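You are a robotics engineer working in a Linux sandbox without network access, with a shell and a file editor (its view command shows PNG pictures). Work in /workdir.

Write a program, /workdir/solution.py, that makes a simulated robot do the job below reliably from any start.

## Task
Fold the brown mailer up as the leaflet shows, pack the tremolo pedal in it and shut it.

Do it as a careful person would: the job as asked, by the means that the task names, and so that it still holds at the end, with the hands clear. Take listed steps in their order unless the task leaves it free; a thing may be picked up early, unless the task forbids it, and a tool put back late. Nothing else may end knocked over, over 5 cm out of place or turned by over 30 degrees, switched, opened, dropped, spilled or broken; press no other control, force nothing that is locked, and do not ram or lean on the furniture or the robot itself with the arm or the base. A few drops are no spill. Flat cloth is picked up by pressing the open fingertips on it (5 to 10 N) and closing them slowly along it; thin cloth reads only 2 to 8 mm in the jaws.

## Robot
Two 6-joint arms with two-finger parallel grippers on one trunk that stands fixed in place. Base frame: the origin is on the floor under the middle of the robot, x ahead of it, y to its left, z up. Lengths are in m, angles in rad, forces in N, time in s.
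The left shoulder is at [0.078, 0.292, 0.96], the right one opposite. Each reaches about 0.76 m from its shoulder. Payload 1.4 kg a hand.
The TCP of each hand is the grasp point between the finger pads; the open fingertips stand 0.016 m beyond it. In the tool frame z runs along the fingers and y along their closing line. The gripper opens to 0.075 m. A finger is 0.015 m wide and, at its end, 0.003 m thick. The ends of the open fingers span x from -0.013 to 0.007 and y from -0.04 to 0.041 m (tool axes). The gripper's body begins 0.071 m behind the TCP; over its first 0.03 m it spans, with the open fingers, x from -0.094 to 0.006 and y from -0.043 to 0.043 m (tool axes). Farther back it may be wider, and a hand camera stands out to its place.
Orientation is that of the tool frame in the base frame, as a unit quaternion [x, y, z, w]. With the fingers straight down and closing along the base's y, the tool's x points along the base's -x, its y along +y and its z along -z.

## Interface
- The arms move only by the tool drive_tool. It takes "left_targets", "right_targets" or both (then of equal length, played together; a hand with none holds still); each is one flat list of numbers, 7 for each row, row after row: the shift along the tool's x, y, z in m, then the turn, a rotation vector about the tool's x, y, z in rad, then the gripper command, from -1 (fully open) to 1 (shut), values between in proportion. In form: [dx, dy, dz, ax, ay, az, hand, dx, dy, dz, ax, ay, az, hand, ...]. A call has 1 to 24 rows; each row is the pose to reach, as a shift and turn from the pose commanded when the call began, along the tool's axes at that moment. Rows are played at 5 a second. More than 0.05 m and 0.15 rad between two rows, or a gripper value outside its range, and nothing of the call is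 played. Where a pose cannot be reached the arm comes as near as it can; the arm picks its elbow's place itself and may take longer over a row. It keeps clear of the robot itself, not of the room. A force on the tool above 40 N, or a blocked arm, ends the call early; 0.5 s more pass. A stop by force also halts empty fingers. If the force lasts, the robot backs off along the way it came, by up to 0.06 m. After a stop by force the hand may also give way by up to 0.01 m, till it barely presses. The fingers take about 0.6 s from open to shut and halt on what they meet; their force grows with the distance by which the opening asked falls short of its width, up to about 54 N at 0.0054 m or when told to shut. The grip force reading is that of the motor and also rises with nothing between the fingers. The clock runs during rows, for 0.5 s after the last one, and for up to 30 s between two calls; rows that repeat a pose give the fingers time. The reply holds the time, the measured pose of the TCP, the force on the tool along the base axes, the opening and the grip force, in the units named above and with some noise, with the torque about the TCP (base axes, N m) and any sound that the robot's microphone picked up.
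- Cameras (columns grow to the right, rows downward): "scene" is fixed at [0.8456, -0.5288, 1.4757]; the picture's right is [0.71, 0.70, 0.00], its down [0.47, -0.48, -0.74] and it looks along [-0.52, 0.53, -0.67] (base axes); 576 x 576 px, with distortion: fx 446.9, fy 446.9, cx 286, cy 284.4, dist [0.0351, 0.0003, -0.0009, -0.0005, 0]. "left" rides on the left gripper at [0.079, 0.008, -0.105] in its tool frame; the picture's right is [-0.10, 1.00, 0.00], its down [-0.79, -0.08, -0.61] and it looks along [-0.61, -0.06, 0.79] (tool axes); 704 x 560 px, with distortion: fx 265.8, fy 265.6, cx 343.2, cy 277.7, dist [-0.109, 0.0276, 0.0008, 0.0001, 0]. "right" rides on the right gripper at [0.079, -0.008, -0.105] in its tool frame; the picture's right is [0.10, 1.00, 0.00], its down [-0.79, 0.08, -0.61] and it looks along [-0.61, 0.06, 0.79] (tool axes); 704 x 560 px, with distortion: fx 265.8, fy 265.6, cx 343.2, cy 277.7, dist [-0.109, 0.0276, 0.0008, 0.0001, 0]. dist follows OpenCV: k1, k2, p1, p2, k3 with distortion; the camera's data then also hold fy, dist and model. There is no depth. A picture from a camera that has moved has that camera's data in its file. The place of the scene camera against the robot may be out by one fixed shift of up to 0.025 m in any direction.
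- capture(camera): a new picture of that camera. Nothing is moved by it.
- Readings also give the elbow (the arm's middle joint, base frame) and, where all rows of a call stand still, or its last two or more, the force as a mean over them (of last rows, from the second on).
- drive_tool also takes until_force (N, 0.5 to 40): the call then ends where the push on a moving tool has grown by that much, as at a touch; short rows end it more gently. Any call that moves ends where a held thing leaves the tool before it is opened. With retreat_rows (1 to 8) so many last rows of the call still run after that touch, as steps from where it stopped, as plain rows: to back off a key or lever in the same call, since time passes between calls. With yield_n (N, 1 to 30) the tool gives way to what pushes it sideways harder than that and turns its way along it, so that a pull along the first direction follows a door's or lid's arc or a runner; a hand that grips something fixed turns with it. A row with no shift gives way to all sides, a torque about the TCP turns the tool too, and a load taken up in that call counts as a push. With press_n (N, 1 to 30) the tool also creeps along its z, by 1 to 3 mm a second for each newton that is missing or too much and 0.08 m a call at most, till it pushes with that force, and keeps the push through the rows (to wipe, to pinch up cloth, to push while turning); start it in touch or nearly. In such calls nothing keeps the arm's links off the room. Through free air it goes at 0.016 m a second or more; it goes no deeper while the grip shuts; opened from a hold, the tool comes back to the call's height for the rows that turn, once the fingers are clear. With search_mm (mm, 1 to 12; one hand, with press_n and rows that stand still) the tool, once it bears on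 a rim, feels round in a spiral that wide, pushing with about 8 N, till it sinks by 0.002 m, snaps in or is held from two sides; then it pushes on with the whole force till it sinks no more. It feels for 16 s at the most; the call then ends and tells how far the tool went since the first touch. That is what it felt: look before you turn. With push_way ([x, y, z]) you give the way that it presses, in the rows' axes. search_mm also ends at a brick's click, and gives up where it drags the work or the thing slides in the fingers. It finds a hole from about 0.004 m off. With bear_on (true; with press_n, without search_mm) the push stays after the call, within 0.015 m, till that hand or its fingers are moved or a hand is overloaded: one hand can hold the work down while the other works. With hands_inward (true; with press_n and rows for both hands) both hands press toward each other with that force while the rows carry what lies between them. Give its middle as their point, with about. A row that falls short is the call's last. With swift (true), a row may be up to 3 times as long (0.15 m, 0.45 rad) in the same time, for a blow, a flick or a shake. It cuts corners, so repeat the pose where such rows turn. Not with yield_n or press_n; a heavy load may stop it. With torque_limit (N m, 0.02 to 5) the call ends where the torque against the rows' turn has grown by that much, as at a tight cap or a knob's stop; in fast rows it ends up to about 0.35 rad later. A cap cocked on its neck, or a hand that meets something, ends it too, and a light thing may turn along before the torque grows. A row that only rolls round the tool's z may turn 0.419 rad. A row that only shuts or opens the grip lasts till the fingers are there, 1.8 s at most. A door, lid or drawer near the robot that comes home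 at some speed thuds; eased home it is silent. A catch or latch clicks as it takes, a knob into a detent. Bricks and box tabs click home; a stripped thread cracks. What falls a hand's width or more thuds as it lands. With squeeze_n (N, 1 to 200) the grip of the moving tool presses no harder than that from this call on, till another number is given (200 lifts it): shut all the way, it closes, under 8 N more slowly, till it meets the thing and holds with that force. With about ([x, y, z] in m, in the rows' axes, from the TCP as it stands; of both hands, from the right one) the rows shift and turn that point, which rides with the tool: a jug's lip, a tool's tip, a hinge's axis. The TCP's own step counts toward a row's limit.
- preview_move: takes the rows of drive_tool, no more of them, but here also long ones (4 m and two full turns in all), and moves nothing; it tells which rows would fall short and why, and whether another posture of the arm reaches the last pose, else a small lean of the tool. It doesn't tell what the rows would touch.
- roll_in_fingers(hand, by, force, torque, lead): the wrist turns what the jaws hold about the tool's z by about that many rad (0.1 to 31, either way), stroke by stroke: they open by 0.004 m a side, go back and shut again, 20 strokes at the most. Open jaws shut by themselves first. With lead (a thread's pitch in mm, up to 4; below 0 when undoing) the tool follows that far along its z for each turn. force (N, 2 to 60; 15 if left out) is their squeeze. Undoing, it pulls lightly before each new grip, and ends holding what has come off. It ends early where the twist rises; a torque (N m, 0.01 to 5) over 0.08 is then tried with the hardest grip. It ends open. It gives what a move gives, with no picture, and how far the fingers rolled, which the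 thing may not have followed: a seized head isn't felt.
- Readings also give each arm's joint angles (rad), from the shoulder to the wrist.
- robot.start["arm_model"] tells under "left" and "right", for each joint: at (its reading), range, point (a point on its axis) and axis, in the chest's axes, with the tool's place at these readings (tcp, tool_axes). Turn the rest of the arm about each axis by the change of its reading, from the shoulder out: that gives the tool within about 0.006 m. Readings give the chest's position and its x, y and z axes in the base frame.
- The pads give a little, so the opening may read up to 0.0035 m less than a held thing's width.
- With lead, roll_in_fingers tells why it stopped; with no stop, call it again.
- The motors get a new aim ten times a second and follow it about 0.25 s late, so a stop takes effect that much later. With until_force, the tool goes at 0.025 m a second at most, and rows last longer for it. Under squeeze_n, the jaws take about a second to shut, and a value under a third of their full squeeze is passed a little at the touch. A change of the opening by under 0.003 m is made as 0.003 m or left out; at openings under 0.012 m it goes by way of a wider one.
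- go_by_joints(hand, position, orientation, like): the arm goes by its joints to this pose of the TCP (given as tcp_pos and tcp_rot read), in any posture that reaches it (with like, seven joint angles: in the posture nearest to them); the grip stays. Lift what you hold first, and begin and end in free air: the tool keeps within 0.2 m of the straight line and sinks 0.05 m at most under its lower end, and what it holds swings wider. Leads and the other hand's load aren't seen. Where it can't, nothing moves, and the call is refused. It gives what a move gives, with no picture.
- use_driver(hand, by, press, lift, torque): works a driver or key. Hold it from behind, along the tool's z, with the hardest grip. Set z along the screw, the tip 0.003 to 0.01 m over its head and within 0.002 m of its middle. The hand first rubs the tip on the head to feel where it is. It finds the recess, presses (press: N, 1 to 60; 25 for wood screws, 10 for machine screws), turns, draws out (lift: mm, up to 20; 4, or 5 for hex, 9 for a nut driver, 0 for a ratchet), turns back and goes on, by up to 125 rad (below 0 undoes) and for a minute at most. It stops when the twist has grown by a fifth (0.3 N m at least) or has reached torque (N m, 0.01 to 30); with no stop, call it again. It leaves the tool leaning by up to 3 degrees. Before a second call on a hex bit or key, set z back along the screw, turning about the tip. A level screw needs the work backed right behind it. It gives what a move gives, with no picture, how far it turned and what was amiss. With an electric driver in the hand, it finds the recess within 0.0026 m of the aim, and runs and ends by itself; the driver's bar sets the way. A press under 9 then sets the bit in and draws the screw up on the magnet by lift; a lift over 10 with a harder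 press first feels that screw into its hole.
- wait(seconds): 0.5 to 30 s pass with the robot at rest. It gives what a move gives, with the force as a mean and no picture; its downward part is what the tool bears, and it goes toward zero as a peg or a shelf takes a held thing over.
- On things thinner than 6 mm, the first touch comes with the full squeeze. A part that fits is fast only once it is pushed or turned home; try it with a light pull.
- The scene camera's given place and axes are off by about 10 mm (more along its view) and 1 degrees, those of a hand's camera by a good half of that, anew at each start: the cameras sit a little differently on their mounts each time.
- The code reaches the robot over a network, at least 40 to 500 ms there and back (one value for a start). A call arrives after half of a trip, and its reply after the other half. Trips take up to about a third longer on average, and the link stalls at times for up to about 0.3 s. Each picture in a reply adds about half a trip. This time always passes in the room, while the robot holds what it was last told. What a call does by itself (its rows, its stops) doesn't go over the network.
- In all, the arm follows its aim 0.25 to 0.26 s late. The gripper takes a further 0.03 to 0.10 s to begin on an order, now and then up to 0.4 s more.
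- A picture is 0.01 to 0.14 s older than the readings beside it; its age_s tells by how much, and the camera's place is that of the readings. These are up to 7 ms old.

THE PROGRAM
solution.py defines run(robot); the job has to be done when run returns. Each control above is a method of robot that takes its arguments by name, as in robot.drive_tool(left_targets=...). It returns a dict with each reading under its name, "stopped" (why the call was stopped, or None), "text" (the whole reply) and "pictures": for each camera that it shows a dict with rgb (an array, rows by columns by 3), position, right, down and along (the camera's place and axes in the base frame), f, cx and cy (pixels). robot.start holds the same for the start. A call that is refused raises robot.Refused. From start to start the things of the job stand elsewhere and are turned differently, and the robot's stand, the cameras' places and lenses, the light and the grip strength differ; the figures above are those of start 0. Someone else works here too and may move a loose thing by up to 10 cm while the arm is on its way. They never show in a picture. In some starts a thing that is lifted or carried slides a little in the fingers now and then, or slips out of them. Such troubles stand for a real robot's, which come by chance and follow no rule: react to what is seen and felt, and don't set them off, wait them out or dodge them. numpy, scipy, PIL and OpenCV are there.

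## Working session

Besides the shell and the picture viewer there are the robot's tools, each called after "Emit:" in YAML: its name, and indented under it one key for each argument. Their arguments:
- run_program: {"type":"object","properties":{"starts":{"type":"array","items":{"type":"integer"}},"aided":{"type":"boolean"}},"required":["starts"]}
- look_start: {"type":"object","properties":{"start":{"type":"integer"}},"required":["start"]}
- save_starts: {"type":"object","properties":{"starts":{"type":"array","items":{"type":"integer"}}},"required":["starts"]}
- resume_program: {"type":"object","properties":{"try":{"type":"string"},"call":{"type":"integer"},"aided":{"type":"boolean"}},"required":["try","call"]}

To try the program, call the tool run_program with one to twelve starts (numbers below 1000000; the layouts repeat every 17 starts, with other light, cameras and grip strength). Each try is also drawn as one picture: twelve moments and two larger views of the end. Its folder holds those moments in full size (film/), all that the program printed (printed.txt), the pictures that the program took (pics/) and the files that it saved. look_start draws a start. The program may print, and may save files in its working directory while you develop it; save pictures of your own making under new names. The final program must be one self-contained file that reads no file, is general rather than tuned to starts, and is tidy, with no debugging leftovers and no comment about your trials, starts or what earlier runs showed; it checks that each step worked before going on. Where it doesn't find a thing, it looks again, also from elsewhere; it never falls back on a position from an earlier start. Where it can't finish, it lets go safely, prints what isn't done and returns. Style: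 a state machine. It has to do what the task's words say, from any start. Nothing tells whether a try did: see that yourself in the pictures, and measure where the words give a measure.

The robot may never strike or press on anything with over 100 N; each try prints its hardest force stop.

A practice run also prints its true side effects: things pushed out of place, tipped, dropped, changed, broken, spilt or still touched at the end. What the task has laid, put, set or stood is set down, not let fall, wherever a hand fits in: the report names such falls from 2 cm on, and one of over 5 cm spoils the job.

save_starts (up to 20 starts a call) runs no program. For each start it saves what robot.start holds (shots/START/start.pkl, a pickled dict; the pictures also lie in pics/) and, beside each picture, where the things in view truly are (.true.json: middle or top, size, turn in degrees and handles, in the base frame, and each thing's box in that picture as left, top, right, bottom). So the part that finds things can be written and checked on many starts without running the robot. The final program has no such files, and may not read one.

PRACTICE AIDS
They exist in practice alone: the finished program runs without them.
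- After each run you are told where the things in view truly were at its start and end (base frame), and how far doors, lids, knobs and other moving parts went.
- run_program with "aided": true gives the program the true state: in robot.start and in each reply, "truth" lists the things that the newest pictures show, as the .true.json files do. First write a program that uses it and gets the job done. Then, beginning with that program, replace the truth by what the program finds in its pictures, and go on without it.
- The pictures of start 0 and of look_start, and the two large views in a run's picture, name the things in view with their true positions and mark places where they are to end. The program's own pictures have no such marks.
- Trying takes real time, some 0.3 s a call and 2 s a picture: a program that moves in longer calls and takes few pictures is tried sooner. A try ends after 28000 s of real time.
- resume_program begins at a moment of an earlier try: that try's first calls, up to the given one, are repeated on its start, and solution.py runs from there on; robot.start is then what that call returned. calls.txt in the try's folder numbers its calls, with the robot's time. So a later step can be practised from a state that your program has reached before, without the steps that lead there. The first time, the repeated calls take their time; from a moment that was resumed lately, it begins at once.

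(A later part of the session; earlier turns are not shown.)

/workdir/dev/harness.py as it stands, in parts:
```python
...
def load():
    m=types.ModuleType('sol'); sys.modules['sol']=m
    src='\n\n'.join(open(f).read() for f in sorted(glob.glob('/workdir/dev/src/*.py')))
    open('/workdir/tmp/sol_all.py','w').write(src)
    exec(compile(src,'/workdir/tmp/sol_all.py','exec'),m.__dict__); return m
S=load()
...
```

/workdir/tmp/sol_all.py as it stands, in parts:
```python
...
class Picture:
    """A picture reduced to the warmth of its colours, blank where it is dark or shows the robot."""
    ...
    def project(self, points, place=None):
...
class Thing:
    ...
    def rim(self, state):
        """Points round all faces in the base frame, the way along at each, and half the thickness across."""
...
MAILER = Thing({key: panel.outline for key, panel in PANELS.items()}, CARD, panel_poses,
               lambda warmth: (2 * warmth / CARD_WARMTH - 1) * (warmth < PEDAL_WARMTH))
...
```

```bash
cd /workdir; sed -n 1,423p dev/src/a_base.py
```

```text
"""Fold the mailer as its leaflet shows, pack the pedal in it and shut it.

A state machine (STATES, at the end) takes the leaflet's steps in their order. The mailer is tracked by laying a model
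of its panels on the pictures, and the same fit calibrates arms and cameras on the flat blank. The arms are soft, so a
push is made by commanding the pose that strains the joints by that force.

Lengths are in mm, angles in degrees, forces in N. The mailer's frame lies on the table under the middle of its base,
with u toward the lid and v to the left.
"""
import re
from collections import Counter
from contextlib import suppress
from dataclasses import dataclass
from itertools import product

import cv2
import numpy as np
from scipy.ndimage import map_coordinates
from scipy.optimize import least_squares
from scipy.spatial.transform import Rotation

LEFT, RIGHT = 1, -1
NAME = {LEFT: "left", RIGHT: "right"}
TABLE_Z = 740.0


class Hitch(Exception):
    """A step did not work, and may be tried again."""


# ---------------------------------------------------------------- poses

def rotation(vector):
    return cv2.Rodrigues(np.asarray(vector, float))[0]


def rotation_vector(R):
    return Rotation.from_matrix(R).as_rotvec()


def rx(degrees):
    return rotation([np.radians(degrees), 0, 0])


def ry(degrees):
    return rotation([0, np.radians(degrees), 0])


def rz(degrees):
    return rotation([0, 0, np.radians(degrees)])


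def pose(p=(0, 0, 0), R=np.eye(3)):
    T = np.eye(4)
    T[:3, :3], T[:3, 3] = R, p
    return T


def inverse(T):
    return pose(-T[:3, :3].T @ T[:3, 3], T[:3, :3].T)


def apply(T, points):
    return np.asarray(points, float) @ T[:3, :3].T + T[:3, 3]


def flat_pose(x, y, degrees):
    """A frame that lies on the table."""
    return pose([x, y, TABLE_Z], rz(degrees))


def heading(T):
    return np.degrees(np.arctan2(T[1, 0], T[0, 0]))


def nearest_rotation(R):
    u, _, vt = np.linalg.svd(R)
    return u @ vt


# ---------------------------------------------------------------- the mailer

CARD = 2.7
WALL_U, WALL_END, LID_END, TUCK_END = 46.4, 104.5, 194.0, 246.0
EAR_V, EAR_END, WING_V = 80.0, 123.0, 72.2
OUTER_V, TOP_V, INNER_V, SIDE_END = 83.3, 141.4, 148.0, 204.7
HEIGHT = WALL_END - WALL_U


@dataclass
class Panel:
    parent: object      # key of the panel that it hangs on
    hinge: tuple        # a point of its crease, in the flat blank
    axis: tuple         # the axis about which it folds
    outline: np.ndarray


def make_panels():
    def whole(half):
        half = np.array(half, float)
        return np.vstack([half, half[::-1] * [1, -1]])

    notch = [(-WALL_END, 10.5), (-100.5, 9.7), (-97.1, 7.4), (-94.8, 4), (-94, 1)]
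    tuck = [(TUCK_END, 48), (244.6, 55.5), (240.4, 62), (234.2, 66), (227, 67.5), (LID_END, 67.5)]
    ear = np.array([(50, EAR_V), (50, 120), (53, EAR_END), (86.3, EAR_END), (101.3, 98), (102, EAR_V)])
    wing = np.array([(107, WING_V), (110, 87), (117.6, 100), (130, 112), (145, 121.3), (169.2, 121.3),
                     (187.2, WING_V)])
    outer = np.array([(47.7, OUTER_V), (47.7, TOP_V), (-47.7, TOP_V), (-47.7, OUTER_V)])
    top = np.array([(43.5, TOP_V), (43.5, INNER_V), (-43.5, INNER_V), (-43.5, TOP_V)])
    inner = np.array([(43.5, INNER_V), (41, SIDE_END), (9, SIDE_END), (9, 207), (-9, 207), (-9, SIDE_END),
                      (-41, SIDE_END), (-43.5, INNER_V)])
    panels = {
        "base": Panel(None, (0, 0), (0, 0), whole([(WALL_U, OUTER_V), (-WALL_U, OUTER_V)])),
        "front": Panel("base", (-WALL_U, 0), (0, 1), whole([(-WALL_U, EAR_V), (-WALL_END, EAR_V)] + notch)),
        "back": Panel("base", (WALL_U, 0), (0, -1), whole([(WALL_END, EAR_V), (WALL_U, EAR_V)])),
        "lid": Panel("back", (WALL_END, 0), (0, -1), whole([(LID_END, WING_V), (WALL_END, WING_V)])),
        "tuck": Panel("lid", (LID_END, 0), (0, -1), whole(tuck)),
    }
    for s in (LEFT, RIGHT):
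        panels["front ear", s] = Panel("front", (0, s * EAR_V), (s, 0), ear * [-1, s])
        panels["back ear", s] = Panel("back", (0, s * EAR_V), (s, 0), ear * [1, s])
        panels["wing", s] = Panel("lid", (0, s * WING_V), (s, 0), wing * [1, s])
        panels["outer", s] = Panel("base", (0, s * OUTER_V), (s, 0), outer * [1, s])
        panels["top", s] = Panel(("outer", s), (0, s * TOP_V), (s, 0), top * [1, s])
        panels["inner", s] = Panel(("top", s), (0, s * INNER_V), (s, 0), inner * [1, s])
    return panels


PANELS = make_panels()
CREASES = [key for key, panel in PANELS.items() if panel.parent]


def panel_poses(angles):
    """For each panel, the motion that takes it from the flat blank to where these crease angles put it."""
    poses = {"base": np.eye(4)}
    for key, panel in PANELS.items():
        if panel.parent:
            R = rotation(np.radians(angles.get(key, 0.0)) * np.array([*panel.axis, 0]))
            hinge = np.array([*panel.hinge, CARD / 2])
            poses[key] = poses[panel.parent] @ pose(hinge - R @ hinge, R)
    return poses


# ---------------------------------------------------------------- the arms

TIP = pose([1, 0, 16])      # midway between the fingertips, in the tool frame
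OPEN = 75.0
COMPLIANCE = 1e-3 / np.array([240, 300, 250, 15, 13.5, 10])      # of the joints, rad per N mm
LINK_MASS = (1.47, 0.98, 0.47, 0.4, 0.7)
MOVING_JOINTS = [0, 1, 3, 4, 5, 6]
FINGER = ([(7, 3, 16), (-6, 3, 16), (-40, 11, -20), (10, 11, -20)],
          [(-40, 11, -20), (10, 11, -20), (15, 23, -55), (-90, 23, -55), (-90, 20, -46)])      # x, thickness, z


@dataclass
class Row:
    commanded: np.ndarray   # the pose that the arm is told
    goal: np.ndarray        # the pose that the fingertips are to take by it
    width: float
    force: np.ndarray       # what they are to exert
    contact: np.ndarray     # and where, in their own frame


class Arm:
    """Kinematics of one arm, with the corrections that take its readings to where it truly is."""

    def __init__(self, start, side):
        self.name = NAME[side]
        model = start["arm_model"][self.name]
        chest = pose(np.array(start["chest position"]) * 1000, nearest_rotation(np.array(start["chest axes"]).T))
        self.home = np.array(model["at"])[MOVING_JOINTS]
        self.limits = np.array(model["range"])[MOVING_JOINTS]
        self.points = apply(chest, np.array(model["point"])[MOVING_JOINTS] * 1000)
        axes = np.array(model["axis"])[MOVING_JOINTS] @ chest[:3, :3].T
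        self.axes = axes / np.linalg.norm(axes, axis=1)[:, None]
        self.tool = chest @ pose(np.array(model["tcp"]) * 1000, nearest_rotation(np.array(model["tool_axes"]).T))
        self.offset, self.sag = np.zeros(6), np.zeros(6)
        self.stand = np.eye(4)
        self.read(start)
        self.mount = inverse(self.reading) @ camera_place(start["pictures"][self.name])
        self.stay(OPEN)

    def read(self, reply):
        self.reading = pose(np.array(reply[self.name + "_tcp_pos"]) * 1000,
                            Rotation.from_quat(reply[self.name + "_tcp_rot"]).as_matrix())
        self.q = self.solve(self.reading, np.array(reply[self.name + "_joint angles"])[MOVING_JOINTS])[0]
        self.felt = np.array(reply[self.name + "_wrist_force"])
        self.opening = reply[self.name + "_width"] * 1000

    def stay(self, width=None):
        """Take the measured pose as the commanded one."""
        self.commanded = self.reading
        self.row = Row(self.reading, self.tip(), self.row.width if width is None else width, np.zeros(3), np.zeros(3))

    def chain(self, q):
        T, points, axes = np.eye(4), [], []
        for point, axis, angle in zip(self.points, self.axes, q - self.home):
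            points.append(apply(T, point))
            axes.append(T[:3, :3] @ axis)
            R = rotation(axis * angle)
            T = T @ pose(point - R @ point, R)
        return T @ self.tool, np.array(points), np.array(axes)

    def solve(self, target, q, free=1, lever=200):
        """Joint angles near q for a pose of the tool, and the miss in mm that remains; turns count as at that lever."""
        q = np.array(q, float)
        for _ in range(40):
            T, points, axes = self.chain(q)
            miss = np.r_[target[:3, 3] - T[:3, 3], lever * rotation_vector(target[:3, :3] @ T[:3, :3].T)]
            if np.abs(miss).max() < 0.01:
                break
            J = np.vstack([np.cross(axes, T[:3, 3] - points).T, lever * axes.T]) * free
            step = np.linalg.solve(J.T @ J + 10 * np.eye(6), J.T @ miss)
            q += step * min(1, 0.4 / np.abs(step).max())
        return q, np.linalg.norm(miss)

    def within_limits(self, q):
        """Joint angles like q inside their ranges; the tool keeps its place rather than its orientation."""
        target, free = self.chain(q)[0], np.ones(6, bool)
        low, high = self.limits.T + [[0.02], [-0.02]]
        while np.any((q < low) | (q > high)):
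            free &= (q > low) & (q < high)
            q = self.solve(target, np.clip(q, low, high), free, 40)[0]
        return q

    def weight_torques(self, q):
        T, points, axes = self.chain(q)
        centres = [*((points[1:4] + points[2:5]) / 2), points[5], apply(T, [-40, 0, -110])]
        torques = np.zeros(6)
        for link, (centre, mass) in enumerate(zip(centres, LINK_MASS), 2):
            torques[:link] += np.sum(np.cross(centre - points[:link], [0, 0, -9.81e-3 * mass]) * axes[:link], 1)
        return torques

    def true_tool(self, q, torques=None):
        torques = self.weight_torques(q) if torques is None else torques
        return self.stand @ self.chain(q + self.offset + self.sag * torques)[0]

    def tip(self):
        return self.true_tool(self.q) @ TIP

    def lag(self):
        """The way from where the fingertips are to where they should be."""
        return self.row.goal[:3, 3] - self.tip()[:3, 3]

    def follows(self):
        return np.linalg.norm(self.lag()) < 14

    def joints_for(self, tip, q, force=np.zeros(3), contact=np.zeros(3)):
        """The joint angles to ask for so that the fingertips are at tip and push with force at contact."""
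        q, miss = self.solve(inverse(self.stand) @ tip @ inverse(TIP), q)
        T, points, axes = self.chain(q)
        strain = COMPLIANCE * (np.cross(axes, apply(T @ TIP, contact) - points) @ force)
        return q - self.offset - self.sag * self.weight_torques(q) + strain, miss

    def parts(self):
        """Points round each convex part of the arm."""
        T = self.true_tool(self.q)
        parts = [[(x, y, z) for x in (-94, 12) for y in (-63, 63) for z in (-55, -85)]]
        for sign in (-1, 1):
            parts += [[(x, sign * (self.opening / 2 + y * thickness), z) for x, thickness, z in piece for y in (0, 1)]
                      for piece in FINGER]
        parts = [apply(T, part) for part in parts]
        _, points, axes = self.chain(self.q + self.offset)
        centres = [apply(T, [-44, 0, -100])]
        for point, axis in zip(points[4:0:-1], axes[4:0:-1]):
            centres.append(point + axis * ((centres[-1] - point) @ axis))
        rods = [(a, b, 38) for a, b in zip(centres, centres[1:])]
        rods += [(centres[1] - 70 * axes[4], centres[1] + 70 * axes[4], 28), (*apply(T, [(0, 0, -130), (90, 0, -118)]), 14)]
        cube = np.array([(x, y, z) for x in (-1, 1) for y in (-1, 1) for z in (-1, 1)])
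        return parts + [np.r_[a + size * cube, b + size * cube] for a, b, size in rods]

    def room_at(self, tip):
        """How far the tightest joint is from its end with the fingertips at that pose, in degrees."""
        q, miss = self.joints_for(tip, self.home)
        return np.degrees(np.minimum(q - self.limits[:, 0], self.limits[:, 1] - q).min()) - miss


def tilt(out=0, back=0, yaw=0, turn=0):
    """A hand's orientation: fingers down, turned by yaw, leant toward +u (back), then toward -v (out), turned again."""
    return rz(turn) @ rx(out) @ ry(back) @ rz(yaw) @ np.diag([-1.0, 1, -1])


@dataclass
class Way:
    """A waypoint in the mailer's frame. What is left out stays as it is."""
    p: object = None        # where the working point of the fingers goes
    R: object = None
    width: float = None
    force: object = None    # what the fingers are to exert there
    finger: int = 0         # the working point is on the tip of this finger (along the tool's y), 0: between them
    x: float = 0.0          # and this far along the tip


class Body:
    """Moves the hands in the mailer's frame. Moves are written for its right side and mirrored for the left."""

    def __init__(self, robot):
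        self.robot = robot
        self.arms = {side: Arm(robot.start, side) for side in (LEFT, RIGHT)}
        self.box = np.eye(4)
        self.side = RIGHT
        self.clicked = False
        self.adrift = False     # whether a stop has left the commanded poses uncertain

    @property
    def work(self):
        return self.arms[self.side]

    @property
    def hold(self):
        return self.arms[-self.side]

    def mirrored(self, T):
        flip = np.diag([1.0, -self.side, 1, 1])
        return flip @ T @ flip

    def to_world(self, T):
        return self.box @ self.mirrored(T)

    def to_box(self, T):
        return self.mirrored(inverse(self.box) @ T)

    def box_vector(self, vector):
        return self.box[:3, :3].T @ vector * [1, -self.side, 1]

    def where(self, arm, finger=0, x=0.0):
        return apply(self.to_box(arm.tip()), [x, finger * arm.row.width / 2, 0])

    def call(self, name, **arguments):
        reply = getattr(self.robot, name)(**arguments)
        for arm in self.arms.values():
            if arm.name + "_tcp_pos" in reply:
                arm.read(reply)
        return reply

    def plan(self, arm, ways, step, turn):
        """The rows that take an arm through the waypoints."""
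        rows, q, last = [], arm.q, arm.row
        mirror = np.array([1, -self.side, 1])
        for way in ways:
            T, force = self.to_box(last.goal), self.box_vector(last.force)
            R, width, push = (new if new is not None else old for new, old in
                              ((way.R, T[:3, :3]), (way.width, last.width), (way.force, force)))
            start = apply(T, [way.x, way.finger * last.width / 2, 0])
            shift = np.zeros(3) if way.p is None else np.array(way.p, float) - start
            spin = rotation_vector(T[:3, :3].T @ R)
            contact = last.contact if way.p is None else np.array([way.x, way.finger * width / 2, 0]) * mirror
            count = int(np.ceil(max(np.linalg.norm(shift) / step, np.degrees(np.linalg.norm(spin)) / turn,
                                    np.linalg.norm(push - force) / 3,
                                    np.linalg.norm(contact - last.contact) * np.linalg.norm(force) / 250,
                                    abs(width - last.width) / (8 if way.finger else 25), 0.5)))
            for t in np.arange(1, count + 1) / count:
                opening = last.width + t * (width - last.width)
                R_t = T[:3, :3] @ rotation(t * spin)
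                goal = self.to_world(pose(start + t * shift - R_t @ [way.x, way.finger * opening / 2, 0], R_t))
                row = Row(None, goal, opening, self.box[:3, :3] @ ((force + t * (push - force)) * mirror),
                          last.contact + t * (contact - last.contact))
                q, _ = arm.joints_for(goal, q, row.force, row.contact)
                row.commanded = arm.chain(arm.within_limits(q))[0]
                rows.append(row)
            last = rows[-1]
        return rows

    def move(self, work=(), hold=(), step=25.0, turn=7.0, settle=0, carrying=False, **options):
        """Play waypoints for either hand or both. Unless they are carrying, they go on when a thing leaves the fingers."""
        plans = {arm: self.plan(arm, ways, step, turn) for arm, ways in ((self.work, work), (self.hold, hold)) if ways}
        steps = [{arm: rows[min(k, len(rows) - 1)] for arm, rows in plans.items()}
                 for k in range(max(map(len, plans.values())) + settle)]
        while steps:
            targets, done = first_call(steps)
            reply = self.call("drive_tool", **options,
                              **{arm.name + "_targets": numbers(arm, rows) for arm, rows in targets.items()})
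            self.clicked |= "click" in reply["text"]
            trouble = reply["stopped"] or re.search(".*out of reach.*|$", reply["text"])[0]
            self.adrift |= bool(trouble)
            if "left the tool" in trouble and not carrying:
                steps = steps[done[int(re.search(r"in row (\d+)", reply["text"])[1]) - 1] - 1:]
                for arm in self.arms.values():
                    arm.commanded = arm.reading
                steps = [{**{arm: arm.row for arm in self.arms.values()}, **step} for step in steps]
            elif trouble:
                for arm in self.arms.values() if reply["stopped"] else targets:
                    arm.stay()
                raise Hitch(trouble)
            else:
                for arm, row in steps[done[-1] - 1].items():
                    arm.row, arm.commanded = row, row.commanded
                steps = steps[done[-1]:]

    def reset_commands(self):
        """With the hands in free air, tell the arms outright the poses that their moves are reckoned from."""
        for arm in self.arms.values():
            T = arm.commanded
            self.call("go_by_joints", hand=arm.name, position=(T[:3, 3] / 1000).tolist(),
                      orientation=Rotation.from_matrix(T[:3, :3]).as_quat().tolist(), like=np.insert(arm.q, 2, 0).tolist())
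        self.adrift = False


def first_call(steps):
    """As many of the steps as fit into one call, cut into short enough rows; and the step that each row is of."""
    last = {arm: arm.commanded for arm in steps[0]}
    rows, done = {arm: [] for arm in last}, []
    for number, step in enumerate(steps, 1):
        changes = {arm: inverse(last[arm]) @ row.commanded for arm, row in step.items()}
        count = 1 + int(max(max(np.linalg.norm(T[:3, 3]) / 45, np.linalg.norm(rotation_vector(T[:3, :3])) / 0.14)
                            for T in changes.values()))
        if len(done) + count > 24:
            break
        for arm, T in changes.items():
            rows[arm] += [(last[arm] @ pose(t * T[:3, 3], rotation(t * rotation_vector(T[:3, :3]))), step[arm].width)
                          for t in np.arange(1, count + 1) / count]
            last[arm] = step[arm].commanded
        done += [number] * count
    if not done:
        raise Hitch("a pose lies too far from the one before it")
    return rows, done


def numbers(arm, rows):
    """Poses and openings in the form that drive_tool takes."""
    changes = [(inverse(arm.commanded) @ T, width) for T, width in rows]
    return [float(n) for T, width in changes
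            for n in (*T[:3, 3] / 1000, *rotation_vector(T[:3, :3]), 1 - 2 * width / OPEN)]
```

```bash
cd /workdir; cat > /tmp/lid1.py <<'E'
import sys; sys.path.insert(0,'/workdir/dev')
from harness import *
import cv2
from PIL import Image
def load_look(run,i):
    L=pickle.load(open('/workdir/runs/%s/looks.pkl'%run,'rb'))[i]
    files=sorted(f for f in glob.glob('/workdir/runs/%s/pics/*.png'%run) if not os.path.basename(f).startswith('000'))
    pics=[]
    for n,name,place,play,parts in L['shots']:
        f=files[n-1]; assert name in f,(f,name)
        d=json.load(open(f[:-4]+'.json')); d['rgb']=np.array(Image.open(f).convert('RGB'))
        pics.append(S.Picture(d,place,play,parts))
    return L,pics
def draw(p,state,col=(0,255,0),im=None):
    im=p.data['rgb'].copy() if im is None else im
    px=p.project(S.MAILER.rim(state)[0])
    for sp in S.MAILER.spans: cv2.polylines(im,[px[sp].astype(np.int32)],True,col,1)
    return im
if __name__=='__main__':
    rows=[]
    for run,i in (('098_start112',31),('098_start95',30),('098_start80',33)):
        L,pics=load_look(run,i)
        rows.append(np.hstack([p.data['rgb'] for p in pics[:2]]))
    Image.fromarray(np.vstack(rows)).save('/workdir/tmp/lid1.png')
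E
ls runs/098_start112/pics | head -8; cat runs/098_start112/pics/447_left.json | head -30; python3 /tmp/lid1.py
```

```text
000_left.json
000_left.png
000_right.json
000_right.png
000_scene.json
000_scene.png
002_left.json
002_left.png
{"position": [0.3763, 0.2316, 0.9733], "right": [0.178, 0.9513, -0.2518], "down": [0.7921, 0.0133, 0.6102], "along": [0.5838, -0.308, -0.7512], "f": 265.8, "cx": 343.2, "cy": 277.7, "fy": 265.6, "dist": [-0.109, 0.0276, 0.0008, 0.0001, 0], "model": "radial", "age_s": 0.077}
```

```bash
cd /workdir; cat dev/src/d_folding.py | sed -n 1,362p
```

```text
# ---------------------------------------------------------------- folding

FOLD_PLACE = {RIGHT: flat_pose(400, 78, 8), LEFT: flat_pose(420, 20, 0)}    # where each side is best reached


def on_wall(end, angle, v, radius=45.0, off=3.0):
    """A point beside the outer face of the front (end -1) or the back (end 1) wall."""
    a = np.radians(angle)
    return np.array([end * (WALL_U + radius * np.cos(a) + off * np.sin(a)), v,
                     CARD / 2 + radius * np.sin(a) - off * np.cos(a)])


def square_to_wall(end, angle, push, along=0.0):
    """A force that folds that wall, with a part toward its crease."""
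    a = np.radians(angle)
    return [-end * (push * np.sin(a) + along * np.cos(a)), 0, push * np.cos(a) - along * np.sin(a)]


def under_lid(angle, push=2.8, v=-56, radius=84, along=0):
    """The fingertips behind the lid, folding the back wall by it; the hand leans so that it clears wing and table."""
    out, back, turn = (np.interp(angle, (12, 24, 36, 48, 60, 90, 136), leans) for leans in
                       ((62, 70, 68, 60, 54, 54, 54), (-5, 0, 4, 8, 12, 12, -12), (-18, -14, -10, -6, 0, 0, 0)))
    return Way(on_wall(1, angle, v, radius, 5), tilt(out, back, 0, turn), 0, square_to_wall(1, angle, push, along))


def beside_lid(angle):
    return Way(on_wall(1, angle, -135, 84, 5), tilt(50, -8, turn=-38), 0)


def straddle(lid, lean, tuck, push, along, depth=28.0):
    """One fingertip on the lid, at that depth from the tuck's crease; the other holds the tuck at its angle."""
    a, off = np.radians([lid, lid - lean])
    out, normal = np.array([-np.sin(a), 0, np.cos(a)]), np.array([np.cos(a), 0, np.sin(a)])
    width = 44 if tuck is None else depth * (np.sin(off) + np.cos(off) * np.tan(np.radians(180 - tuck) - off)) + 3
    return Way([WALL_U, -22, HEIGHT + CARD / 2] + (LID_END - WALL_END - depth) * out + 2 * normal,
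               ry(-lean) @ tilt(30 - lean / 5, 0, 90), width, -push * normal - along * out, finger=-1)


def require(condition, complaint):
    if not condition:
        raise Hitch(complaint)


class Folding(Handling):
    """The strokes that fold the card. One hand works, the other holds the mailer down."""

    def __init__(self, robot):
        super().__init__(robot)
        self.packed = False

    def press(self, u, v, R, force):
        self.move(hold=[Way([u, v, 0] + min(80, self.where(self.hold)[2]) * slant(R), R, 0), Way([u, v, CARD + 3]),
                        Way(force=[0, 0, -force])], step=15)

    def let_go(self, height=80):
        T = self.to_box(self.hold.row.goal)
        self.move(hold=[Way(force=[0, 0, 0]), Way(T[:3, 3] + height * slant(T[:3, :3]))])

    def hold_front(self, force=15):
        """Pinch the front wall, which sets it upright; by it, slide the box to its place and press it down."""
        if not self.hold.row.force.any():
            lean, z, width = (45, 42, 26) if self.packed else (41, 35, 44)
            R, p = tilt(-lean, 0, -90), np.array([-WALL_U, 34, z])
            self.move(hold=[Way(p + (110 - z) * slant(R), R, width)])
            self.move(hold=[Way(p)], step=12)
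            self.move(hold=[Way(width=0), Way(), Way(), Way(force=[0, 0, -force])])
            require(1 < self.hold.opening < 6, "the front wall is not between the fingers")
            self.mailer["front"] = 90
            self.look()
        place = FOLD_PLACE[LEFT if self.locked else RIGHT]
        if not near(self.box, place, 22, 7):
            self.drag_box(place)
            self.look()
        if abs(self.hold.row.force[2] + force) > 1:
            self.move(hold=[Way(force=[0, 0, -force])])

    def release_front(self):
        if self.hold.row.force.any():
            self.move(hold=[Way(force=[0, 0, 0]), Way(width=22), Way()])
            self.let_go(60)

    def drag_box(self, target):
        """Slide the box by its pinched front wall, with the other hand beside it."""
        held, beside = (self.to_box(arm.row.goal) for arm in (self.hold, self.work))
        self.move(hold=[Way(force=[0, 0, -2])])
        self.box = target
        self.mailer.update(pose_state(target))
        self.move([Way(beside[:3, 3])], [Way(held[:3, 3], held[:3, :3])], step=10, turn=3, settle=1)

    def get_under(self, place, direction=0):
        """Feel for a flat flap's edge, lift it by friction, and roll the fingertip's other corner under it."""
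        frame, edge = rz(direction), np.r_[place, 0.0]

        def corner(inward, z, R=None, force=None):
            return Way(edge + frame @ [0, inward, z], R if R is None else frame @ R, 40,
                       force and frame @ force, finger=-1, x=-6)

        self.move([corner(-11, 30, tilt(8, 2, turn=8)), corner(-11, 7)])
        self.move([corner(-11, -5)], step=4, settle=1)
        table = self.where(self.work, -1, -6)[2] + 0.6
        z = table + 8
        self.move([corner(0, table, force=[0, 2, -6]), corner(0, table, force=[0, 5.5, -6]),
                   *[corner(0, table, force=[0, 5.5, -3])] * 3], step=4)
        edge += frame[:, 1] * np.clip((self.where(self.work, -1, -6) - edge) @ frame[:, 1] - 2, 0, 7)
        self.move([*[corner(0, table, force=[0, 5, -4])] * 2, corner(0, table, force=[0, 5, 0]), corner(0.5, z, force=[0, 5, 1]),
                   corner(1, z, tilt(10, -26, turn=8)), corner(1, z, tilt(28, -26), [0, 4.5, 1]),
                   corner(1, z, tilt(48, -25, turn=-3), [0, 3.5, 1])], step=4, turn=6)
        return table

    def lift_wing(self):
        """Bend a wing up a little, which lets the fingers in under the lid."""
        def under(angle, force):
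            a = np.radians(angle)
            return Way([142, -WING_V - 30 * np.cos(a), 2 + 30 * np.sin(a)], force=force, finger=-1)

        self.press(163, 25, tilt(-17, -27, 5), 19)
        table = self.get_under([137.5, -116.6], -32)
        self.move([Way([141, -104, table + 8], tilt(52, -22, turn=-15), force=[0, 2, 0], finger=-1),
                   under(35, [0, 2, 2]), under(58, [0, 2, 1]), Way(), Way(), under(25, [0, 0, 0]),
                   Way([138, -135, 14], finger=-1), Way([120, -160, 60])], step=6)
        self.let_go()

    def start_back(self):
        """Get under the lid by way of the wing, and start the back crease. The holder stays."""
        self.press(34, 42, tilt(-19, -18, -90), 18)
        self.move([Way([122, -140, 25], tilt(54, -8, turn=-42), 0)])
        self.move([Way([126, -128, 7]), Way([134, -100, 6]), Way([133, -84, 6], tilt(56, -8, turn=-30), force=[0, 0, 1.5]),
                   under_lid(12, 2.5, -78), under_lid(24, v=-70), under_lid(36, v=-64), under_lid(48, v=-62),
                   under_lid(60, v=-62), under_lid(74, v=-62)], step=8)
        self.move([under_lid(48, 0.5, -62), under_lid(24, 0, -68), beside_lid(22), Way([90, -165, 70]),
                   Way([10, -190, 130], tilt(12))])

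    def raise_back(self):
        """Fold lid and back wall over together, far enough that they spring back to upright. The holder stays."""
        back = self.mailer["back"]
        low = max(back - 14, 12)
        self.move([Way([90, -165, 70], tilt(50, -8, turn=-38), 0), beside_lid(low), under_lid(low, 0, -68)], step=15)
        self.let_go(12)
        self.press(-10, 42, tilt(-52, 0, 184, 39), 17)
        self.move([*[under_lid(angle, 2.8 * (angle > back), -68) for angle in np.arange(back, 66, 12)], under_lid(75, v=-62),
                   under_lid(90), under_lid(105), under_lid(120, 3.4, radius=72), under_lid(136, 3.8, radius=68, along=2.5)],
                  step=10)
        self.move(hold=[Way([-14, 46, 7], force=[0, 0, 1]), Way([-36, 84, 8]), Way([-36, 84, 3], force=[0, 0, -12])],
                  step=15)
        self.move([under_lid(144, 8, radius=68, along=3), under_lid(153, 12, radius=68, along=4)], step=8)
        self.call("wait", seconds=8)
        self.move([under_lid(135, 2, radius=70), under_lid(115, 1), under_lid(90, 0), under_lid(74, 0),
                   Way([85, -150, 100], tilt(45, 0, turn=-20)), Way([10, -190, 130], tilt(12))])

    def lift_front(self):
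        """Tip the blank back by its lid, pinch the front wall as it rises, and fold it up against the table."""
        back, tipped = self.mailer["back"], np.array([-4, 0, 0.7 * self.mailer["front"]])

        def on_lid(angle):
            return Way(on_wall(1, angle, 15, 180, -4))

        def pinch(angle, shift=0, width=None, force=None, radius=42):
            return Way(on_wall(-1, angle, -42, radius, 0) + shift, ry(max(angle - 90, -39)) @ tilt(40, 0, 90), width, force)

        self.move(work=[Way([-60, -150, 110], tilt(30, 0, 90)), pinch(50, tipped, 36, radius=85)],
                  hold=[Way([-10, 110, 180], tilt(-20, -15, -90), 0), on_lid(back + 12)])
        self.move(hold=[on_lid(min(back - 21, 55))], step=8, settle=1)
        self.move([pinch(45, tipped), pinch(45, tipped, 12), Way()], step=8)
        self.move(hold=[on_lid(back + 12), Way([-10, 130, 180])], step=12)
        self.move([pinch(45, tipped, 0), Way(), Way(), pinch(48, [-4, 0, 0], force=[0, 0, -7])], step=8)
        require(1 < self.work.opening < 9, "the front wall was missed")
        self.move([pinch(angle) for angle in (60, 75, 90, 103)], step=8)
        self.move([pinch(85), pinch(62, force=[0, 0, -1])], step=8)
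        self.box = FOLD_PLACE[RIGHT] @ pose([-12, 0, 0])
        self.mailer.update(pose_state(FOLD_PLACE[RIGHT]))
        self.move([pinch(60), pinch(58, force=[0, 0, 0]), pinch(58, width=36), pinch(58, radius=85),
                   Way([-70, -120, 100])], step=8, turn=3)

    def raise_front(self):
        """Fold the front wall over, far enough that it springs back to upright."""
        def under(angle, push=4.8, R=None, along=0):
            return Way(on_wall(-1, angle, -37, 49, 4), R, None, square_to_wall(-1, angle, push, along))

        self.move(hold=[Way([0, 70, 100], tilt(-19, -18, -90))])
        self.press(32, 42, tilt(-19, -18, -90), 18)
        front = min(self.mailer["front"], 48)
        edge = on_wall(-1, front, -42, HEIGHT + 9, 6)
        self.move([Way([edge[0] - 8, -75, 90], tilt(50, 0, 130, -56), 0)])
        self.move([Way(edge + [-8, -3, 25]), Way(edge - [0, 0, 5]), under(max(front - 18, 9), 0), under(30, 0)],
                  [Way(R=tilt(-19, -4, -90))], step=10)
        self.move([under(45, 0, tilt(54, 0, 140, -58)), under(60, 3), under(75, R=tilt(60, 0, 145, -54)), under(90),
                   under(105, R=tilt(60, 0, 155, -44)), under(120), under(128, along=2)], step=7)
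        self.move(hold=[Way(force=[0, 0, -12])])
        self.move([under(144, 6, tilt(60, 0, 160, -38), along=3), under(150, 8, along=4)], step=4)
        self.call("wait", seconds=8)
        self.move([under(135, 2), under(115, 1), under(90, 0), under(72, 0), Way([-85, -60, 80])])
        self.move(hold=[Way(R=tilt(-15, -17, -90))])
        self.let_go()

    def flatten_wing(self):
        """Push the wing that served to lift the lid back out of the hand's way."""
        self.move([Way([-5, -150, 110], tilt(55, 0, 0, -14), 0)])
        self.move([Way([-5, -106, 110]), Way([40, -108, 110]), Way([66, -100, 110]), Way(), Way(),
                   Way([30, -112, 110]), Way([0, -160, 100])], step=12)

    def fold_ear(self, end):
        def round_crease(angle, R=None, radius=30, z=18):
            a = np.radians(angle)
            return Way([end * (WALL_U + 1 - radius * np.sin(a)), -EAR_V - radius * np.cos(a), z], R)

        behind = end * (WALL_U + 28 + 36 / np.tan(np.radians(self.mailer["back" if end > 0 else "front"])))
        if end > 0:
            first, last = tilt(55, -6, 0, -8), tilt(58, -8, 0, -18)
            self.move([Way([0, -160, 70], first, 0), Way([behind - 8, -140, 30])])
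        else:
            first, last = tilt(38, -22, 90), tilt(38, -4, 90)
            self.move([Way([0, -150, 80], first, 0), Way([behind, -140, 60])])
        self.move([Way([behind, -108, 20]), round_crease(-25), round_crease(5), round_crease(30), round_crease(50, first, 32),
                   round_crease(75, last, 33), round_crease(100, radius=33)], step=8, settle=1)
        self.move([round_crease(70), round_crease(40, None, 50, 30), Way([0, -150, 60])])

    def set_ears(self):
        """Spread both ears nearly flat against their walls, so that they spring back to a right angle."""
        self.move([Way([0, -140, 40], tilt(38, 0, 90), 44)])
        self.move([Way([0, -118, 14]), Way([0, -90, 14]), Way([0, -75, 14], width=50), Way([0, -64, 13], width=60),
                   Way([0, -59, 12], width=68), Way([0, -57, 12], width=75)], step=8, settle=12)
        self.move([Way([0, -62, 14], width=50), Way([0, -85, 14], width=40), Way([0, -120, 20]), Way([0, -170, 90])], step=10)

    def raise_side(self):
        """Pinch the inner wall and break all three creases of the side by it."""
        def on_inner(outer, inner, back=-28, **rest):
            a, b = np.radians([outer, inner])
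            reach = OUTER_V + HEIGHT * np.cos(a) + 38 * np.cos(b)
            return Way([-12, -reach, CARD / 2 + HEIGHT * np.sin(a) + 38 * np.sin(b)], tilt(min(60, 90 - inner), back), **rest)

        table = self.get_under([-12, -SIDE_END])
        self.move([Way([-12, 16 - SIDE_END, table + 9], force=[0, 1, 0], finger=-1, x=-6)], step=4)
        self.move([on_inner(3, 25, -25, force=[0, 0, 0], finger=-1), Way(width=0, finger=-1), Way(), Way(), Way()], step=8)
        require(1 < self.work.opening < 6, "the side was missed")
        self.move([on_inner(2, 30, -25, force=[0, 7, 0]), on_inner(2, 45), on_inner(2, 65), on_inner(2, 78)], step=8)
        self.move([on_inner(0, inner, force=[0, -4, -4.5]) for inner in (82, 100, 112)], step=8)
        self.move([on_inner(outer, inner, force=[0, 0, 0]) for outer, inner in ((15, 108), (35, 105), (60, 105))], step=8)
        self.move([on_inner(33, 90), Way(width=30), Way([-12, -140, 115]), Way([-12, -185, 110], tilt(20, -28))])

    def square_back(self):
        """Push the lid forward, so that the back wall stands upright for the side to lock."""
        behind = WALL_U + 20 + 152 / np.tan(np.radians(self.mailer["back"] - 5))
        self.move([Way([20, -180, 150], tilt(55, 0, 0, -14), 0), Way([behind, -135, 155]), Way([behind, -52, 152])])
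        self.move([Way([90, -52, 160]), Way([42, -52, 165]), Way(), Way()], step=10)
        self.move([Way([75, -54, 168]), Way([75, -135, 170]), Way([0, -215, 110], tilt(45, -20))], step=15)

    def roll_side(self):
        """Roll the side over the ears."""
        def inner(v, z, lean, width):
            return Way([-3, v, z], tilt(lean, -32), width, finger=1)

        self.move([Way([-3, -185, 40], tilt(55, -32), 0), Way([-3, -150, 14]), Way([-3, -125, 15]), Way([-3, -100, 28]),
                   Way([-3, -85, 32], force=[0, 2, 0]), Way(), Way([-3, -150, 35], force=[0, 0, 0])], step=12)
        self.move([inner(-150, 78, 62, 58), inner(-110, 78, 62, 58), inner(-88, 78, 62, 58), inner(-66, 74, 56, 52),
                   inner(-52, 67, 44, 49), inner(-44, 58, 33, 49), inner(-41, 45, 15, 46), inner(-44, 30, 3, 41),
                   inner(-51, 20, 0, 34)], step=9)
        self.move([inner(-60, 14, 0, 25), inner(-68, 14, 0, 17)], step=8)

    def seat_side(self):
        """With the fingers astride the rolled side, squeeze it together, then stroke it down lightly till its tab clicks."""
        astride = Way([-3, -80.3, 20])
        self.move([Way(width=17), astride, Way(width=0), Way(), Way()])
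        for squeeze in (7, 12, 7, 16):
            self.move([Way(width=14, force=[0, 0, 0]), astride])
            self.move([Way(width=0), *[Way()] * 6], squeeze_n=squeeze)
            for z, push in ((15, 8), (11, 14), (8, 20)):
                done = self.clicked
                self.move([Way([-3, -80.3, z], force=[0, 0, -push])], step=3, settle=1)
                if done or self.work.felt[2] > 26:
                    break
            self.move([Way(force=[0, 0, -2])])
            if self.clicked:
                break
        self.move([Way(width=26, force=[0, 0, 0]), Way([-20, -80, 75]), Way([-20, -170, 110], tilt(0, -32))], squeeze_n=200)

    def lower_pedal(self):
        """Carry the held pedal over the side wall and set it on the box's floor, with the wrist leant clear of the lid."""
        self.box, R, floor = state_pose(self.mailer), tilt(self.taken_from[1], -6, 90), np.array([2, 0, 22])
        self.carry([Way([-6, -190, 42], R)], step=18)
        self.carry([Way([-6, -150, 105]), Way([-6, 0, 105])], step=18)
        self.carry([Way([-2, 0, 60]), Way(floor, force=[0, 0, -1])], step=8, settle=1)
        self.taken_from, self.pedal = None, pose_state(self.box)
        self.move([Way(width=51, force=[0, 0, 0]), Way(), Way(), Way(floor + 80 * slant(R))], step=10)

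    def fold_wing(self):
        """Push a wing round from behind, so far that it springs back to a right angle. The lid gives a little."""
        def behind(angle, R=None, push=3.5, radius=40, give=0):
            a = np.radians(angle)
            normal = np.array([np.cos(a), -np.sin(a), 0])
            return Way([WALL_U - give - radius * np.sin(a), -WING_V - radius * np.cos(a), 109] + 4 * normal,
                       R, None, -push * normal)

        self.move([Way([20, -175, 125], tilt(62, 0, 90, -5), 0), Way([68, -150, 115]), behind(-30, push=0, radius=38)])
        self.move([behind(0, push=0, radius=38), behind(30, radius=38, give=5), behind(60, give=4),
                   behind(90, tilt(64, 0, 100, -20)), behind(120), behind(135, tilt(66, 0, 115, -34), radius=38)], step=8)
        followed = self.work.follows()
        self.move([behind(160, radius=36), behind(190, push=4, radius=36), *[Way()] * 4, behind(140, push=0),
                   behind(105, push=0), behind(75, push=0), Way([-15, -135, 120], tilt(45, 0, 70, -15)),
                   Way([-22, -110, 118], tilt(10))], step=12)
        return followed

    def bend_tuck(self):
        """Pinch the tuck flap and start its crease."""
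        def pinch(angle, width=None, radius=28, v=-40, back=0):
            a = np.radians(angle)
            return Way([WALL_U + back - radius * np.sin(a), v, LID_END - WALL_U + CARD / 2 + radius * np.cos(a)],
                       ry(-angle) @ tilt(42, 0, 90), width)

        self.move([Way([30, -120, 225], tilt(42, 0, 90), 40), pinch(0, radius=70, v=-75), pinch(0)], step=15)
        self.move([pinch(0, 0), Way(), Way()])
        require(1 < self.work.opening < 6, "the tuck flap was missed")
        self.move([pinch(25), pinch(50, back=5), pinch(72, back=18)], step=8)
        require(self.work.opening > 1, "the tuck flap slipped out")
        self.move([pinch(45), pinch(45, 30), pinch(42, radius=72, v=-60)], step=10)

    def fold_tuck(self):
        """Fold the tuck flap down, and keep it so with the fingers astride the lid's edge."""
        corner = np.array([WALL_U, -22, LID_END - WALL_U + CARD / 2])

        def on_edge(angle, push):
            a = np.radians(angle)
            return Way(corner + [18 - 52 * np.sin(a), 0, 1 + 52 * np.cos(a)], ry(-70) @ tilt(36, 0, 90), 20,
                       [0, 0, -push], finger=1)

        def on_face(angle, lean, width):
            a = np.radians(angle)
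            out, normal = np.array([-np.sin(a), 0, np.cos(a)]), np.array([np.cos(a), 0, np.sin(a)])
            return Way(corner + 38 * out + 3 * normal, ry(-lean) @ tilt(30, 0, 90), width, -5 * normal, finger=1)

        self.move([Way(corner + [-25, -15, 65], ry(-60) @ tilt(36, 0, 90), 20, finger=1), on_edge(25, 0), on_edge(40, 0)], step=15)
        self.move([on_edge(55, 2), on_edge(70, 4), on_edge(85, 4.5), on_face(100, 55, 30), on_face(112, 30, 45),
                   on_face(120, 5, 46), straddle(0, 0, 126, 0, 5)], step=8)

    def brace_front(self):
        """Set the closed fingers against the outside of the front wall, so that the box cannot slide forward."""
        self.release_front()
        self.move(hold=[Way([-60, 45, 82], tilt(-52, 0, -50, 35), 0), Way([-62, 25, 70], tilt(-60, 0, -15, 68)),
                        Way([-62, 15, 48])])
        self.move(hold=[Way([-56, 14, 39]), Way([-49, 14, 38], force=[1.5, 0, 0])], step=8)

    def close_lid(self):
        """Swing the lid down with the tuck held in, and press it home."""
        self.brace_front()
        try:
            for ways in ([straddle(3, 0, 126, 1, 3), straddle(20, 12, 125, 3, 3), straddle(40, 22, 122, 3.5, 3)],
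                         [straddle(56, 32, 117, 3.5, 2), straddle(66, 26, 110, 4, 1)],
                         [straddle(73, 0, None, 4, 0), straddle(82, -8, None, 4, 0), straddle(90, -8, None, 8, 0)]):
                self.move(ways, step=8)
                require(self.work.follows(), "the lid does not follow")
            self.move([straddle(90, -8, None, 14, 0)], step=8, settle=15)
            self.move([Way(force=[0, 0, 0])])
        finally:
            T = self.to_box(self.work.row.goal)
            self.move([Way(width=60, force=[0, 0, 0]), Way(T[:3, 3] - 70 * T[:3, 2])], step=15)
            self.move(hold=[Way([-62, 20, 50], force=[0, 0, 0]), Way([-62, 110, 95], tilt(-45, 0, -10, 45))])

    def press_lid(self):
        """Press a nearly shut lid down at its front edge, and keep it so while its crease sets."""
        self.move([Way([-32, -120, 115], tilt(20, 0, 90), 0), Way([-32, 0, 115])])
        self.move([Way([-32, 0, HEIGHT + CARD], force=[0, 0, -2]), Way(force=[0, 0, -12])], step=8)
        self.call("wait", seconds=15)
        self.move([Way(force=[0, 0, 0]), Way([-32, -20, 115])], step=15)
```

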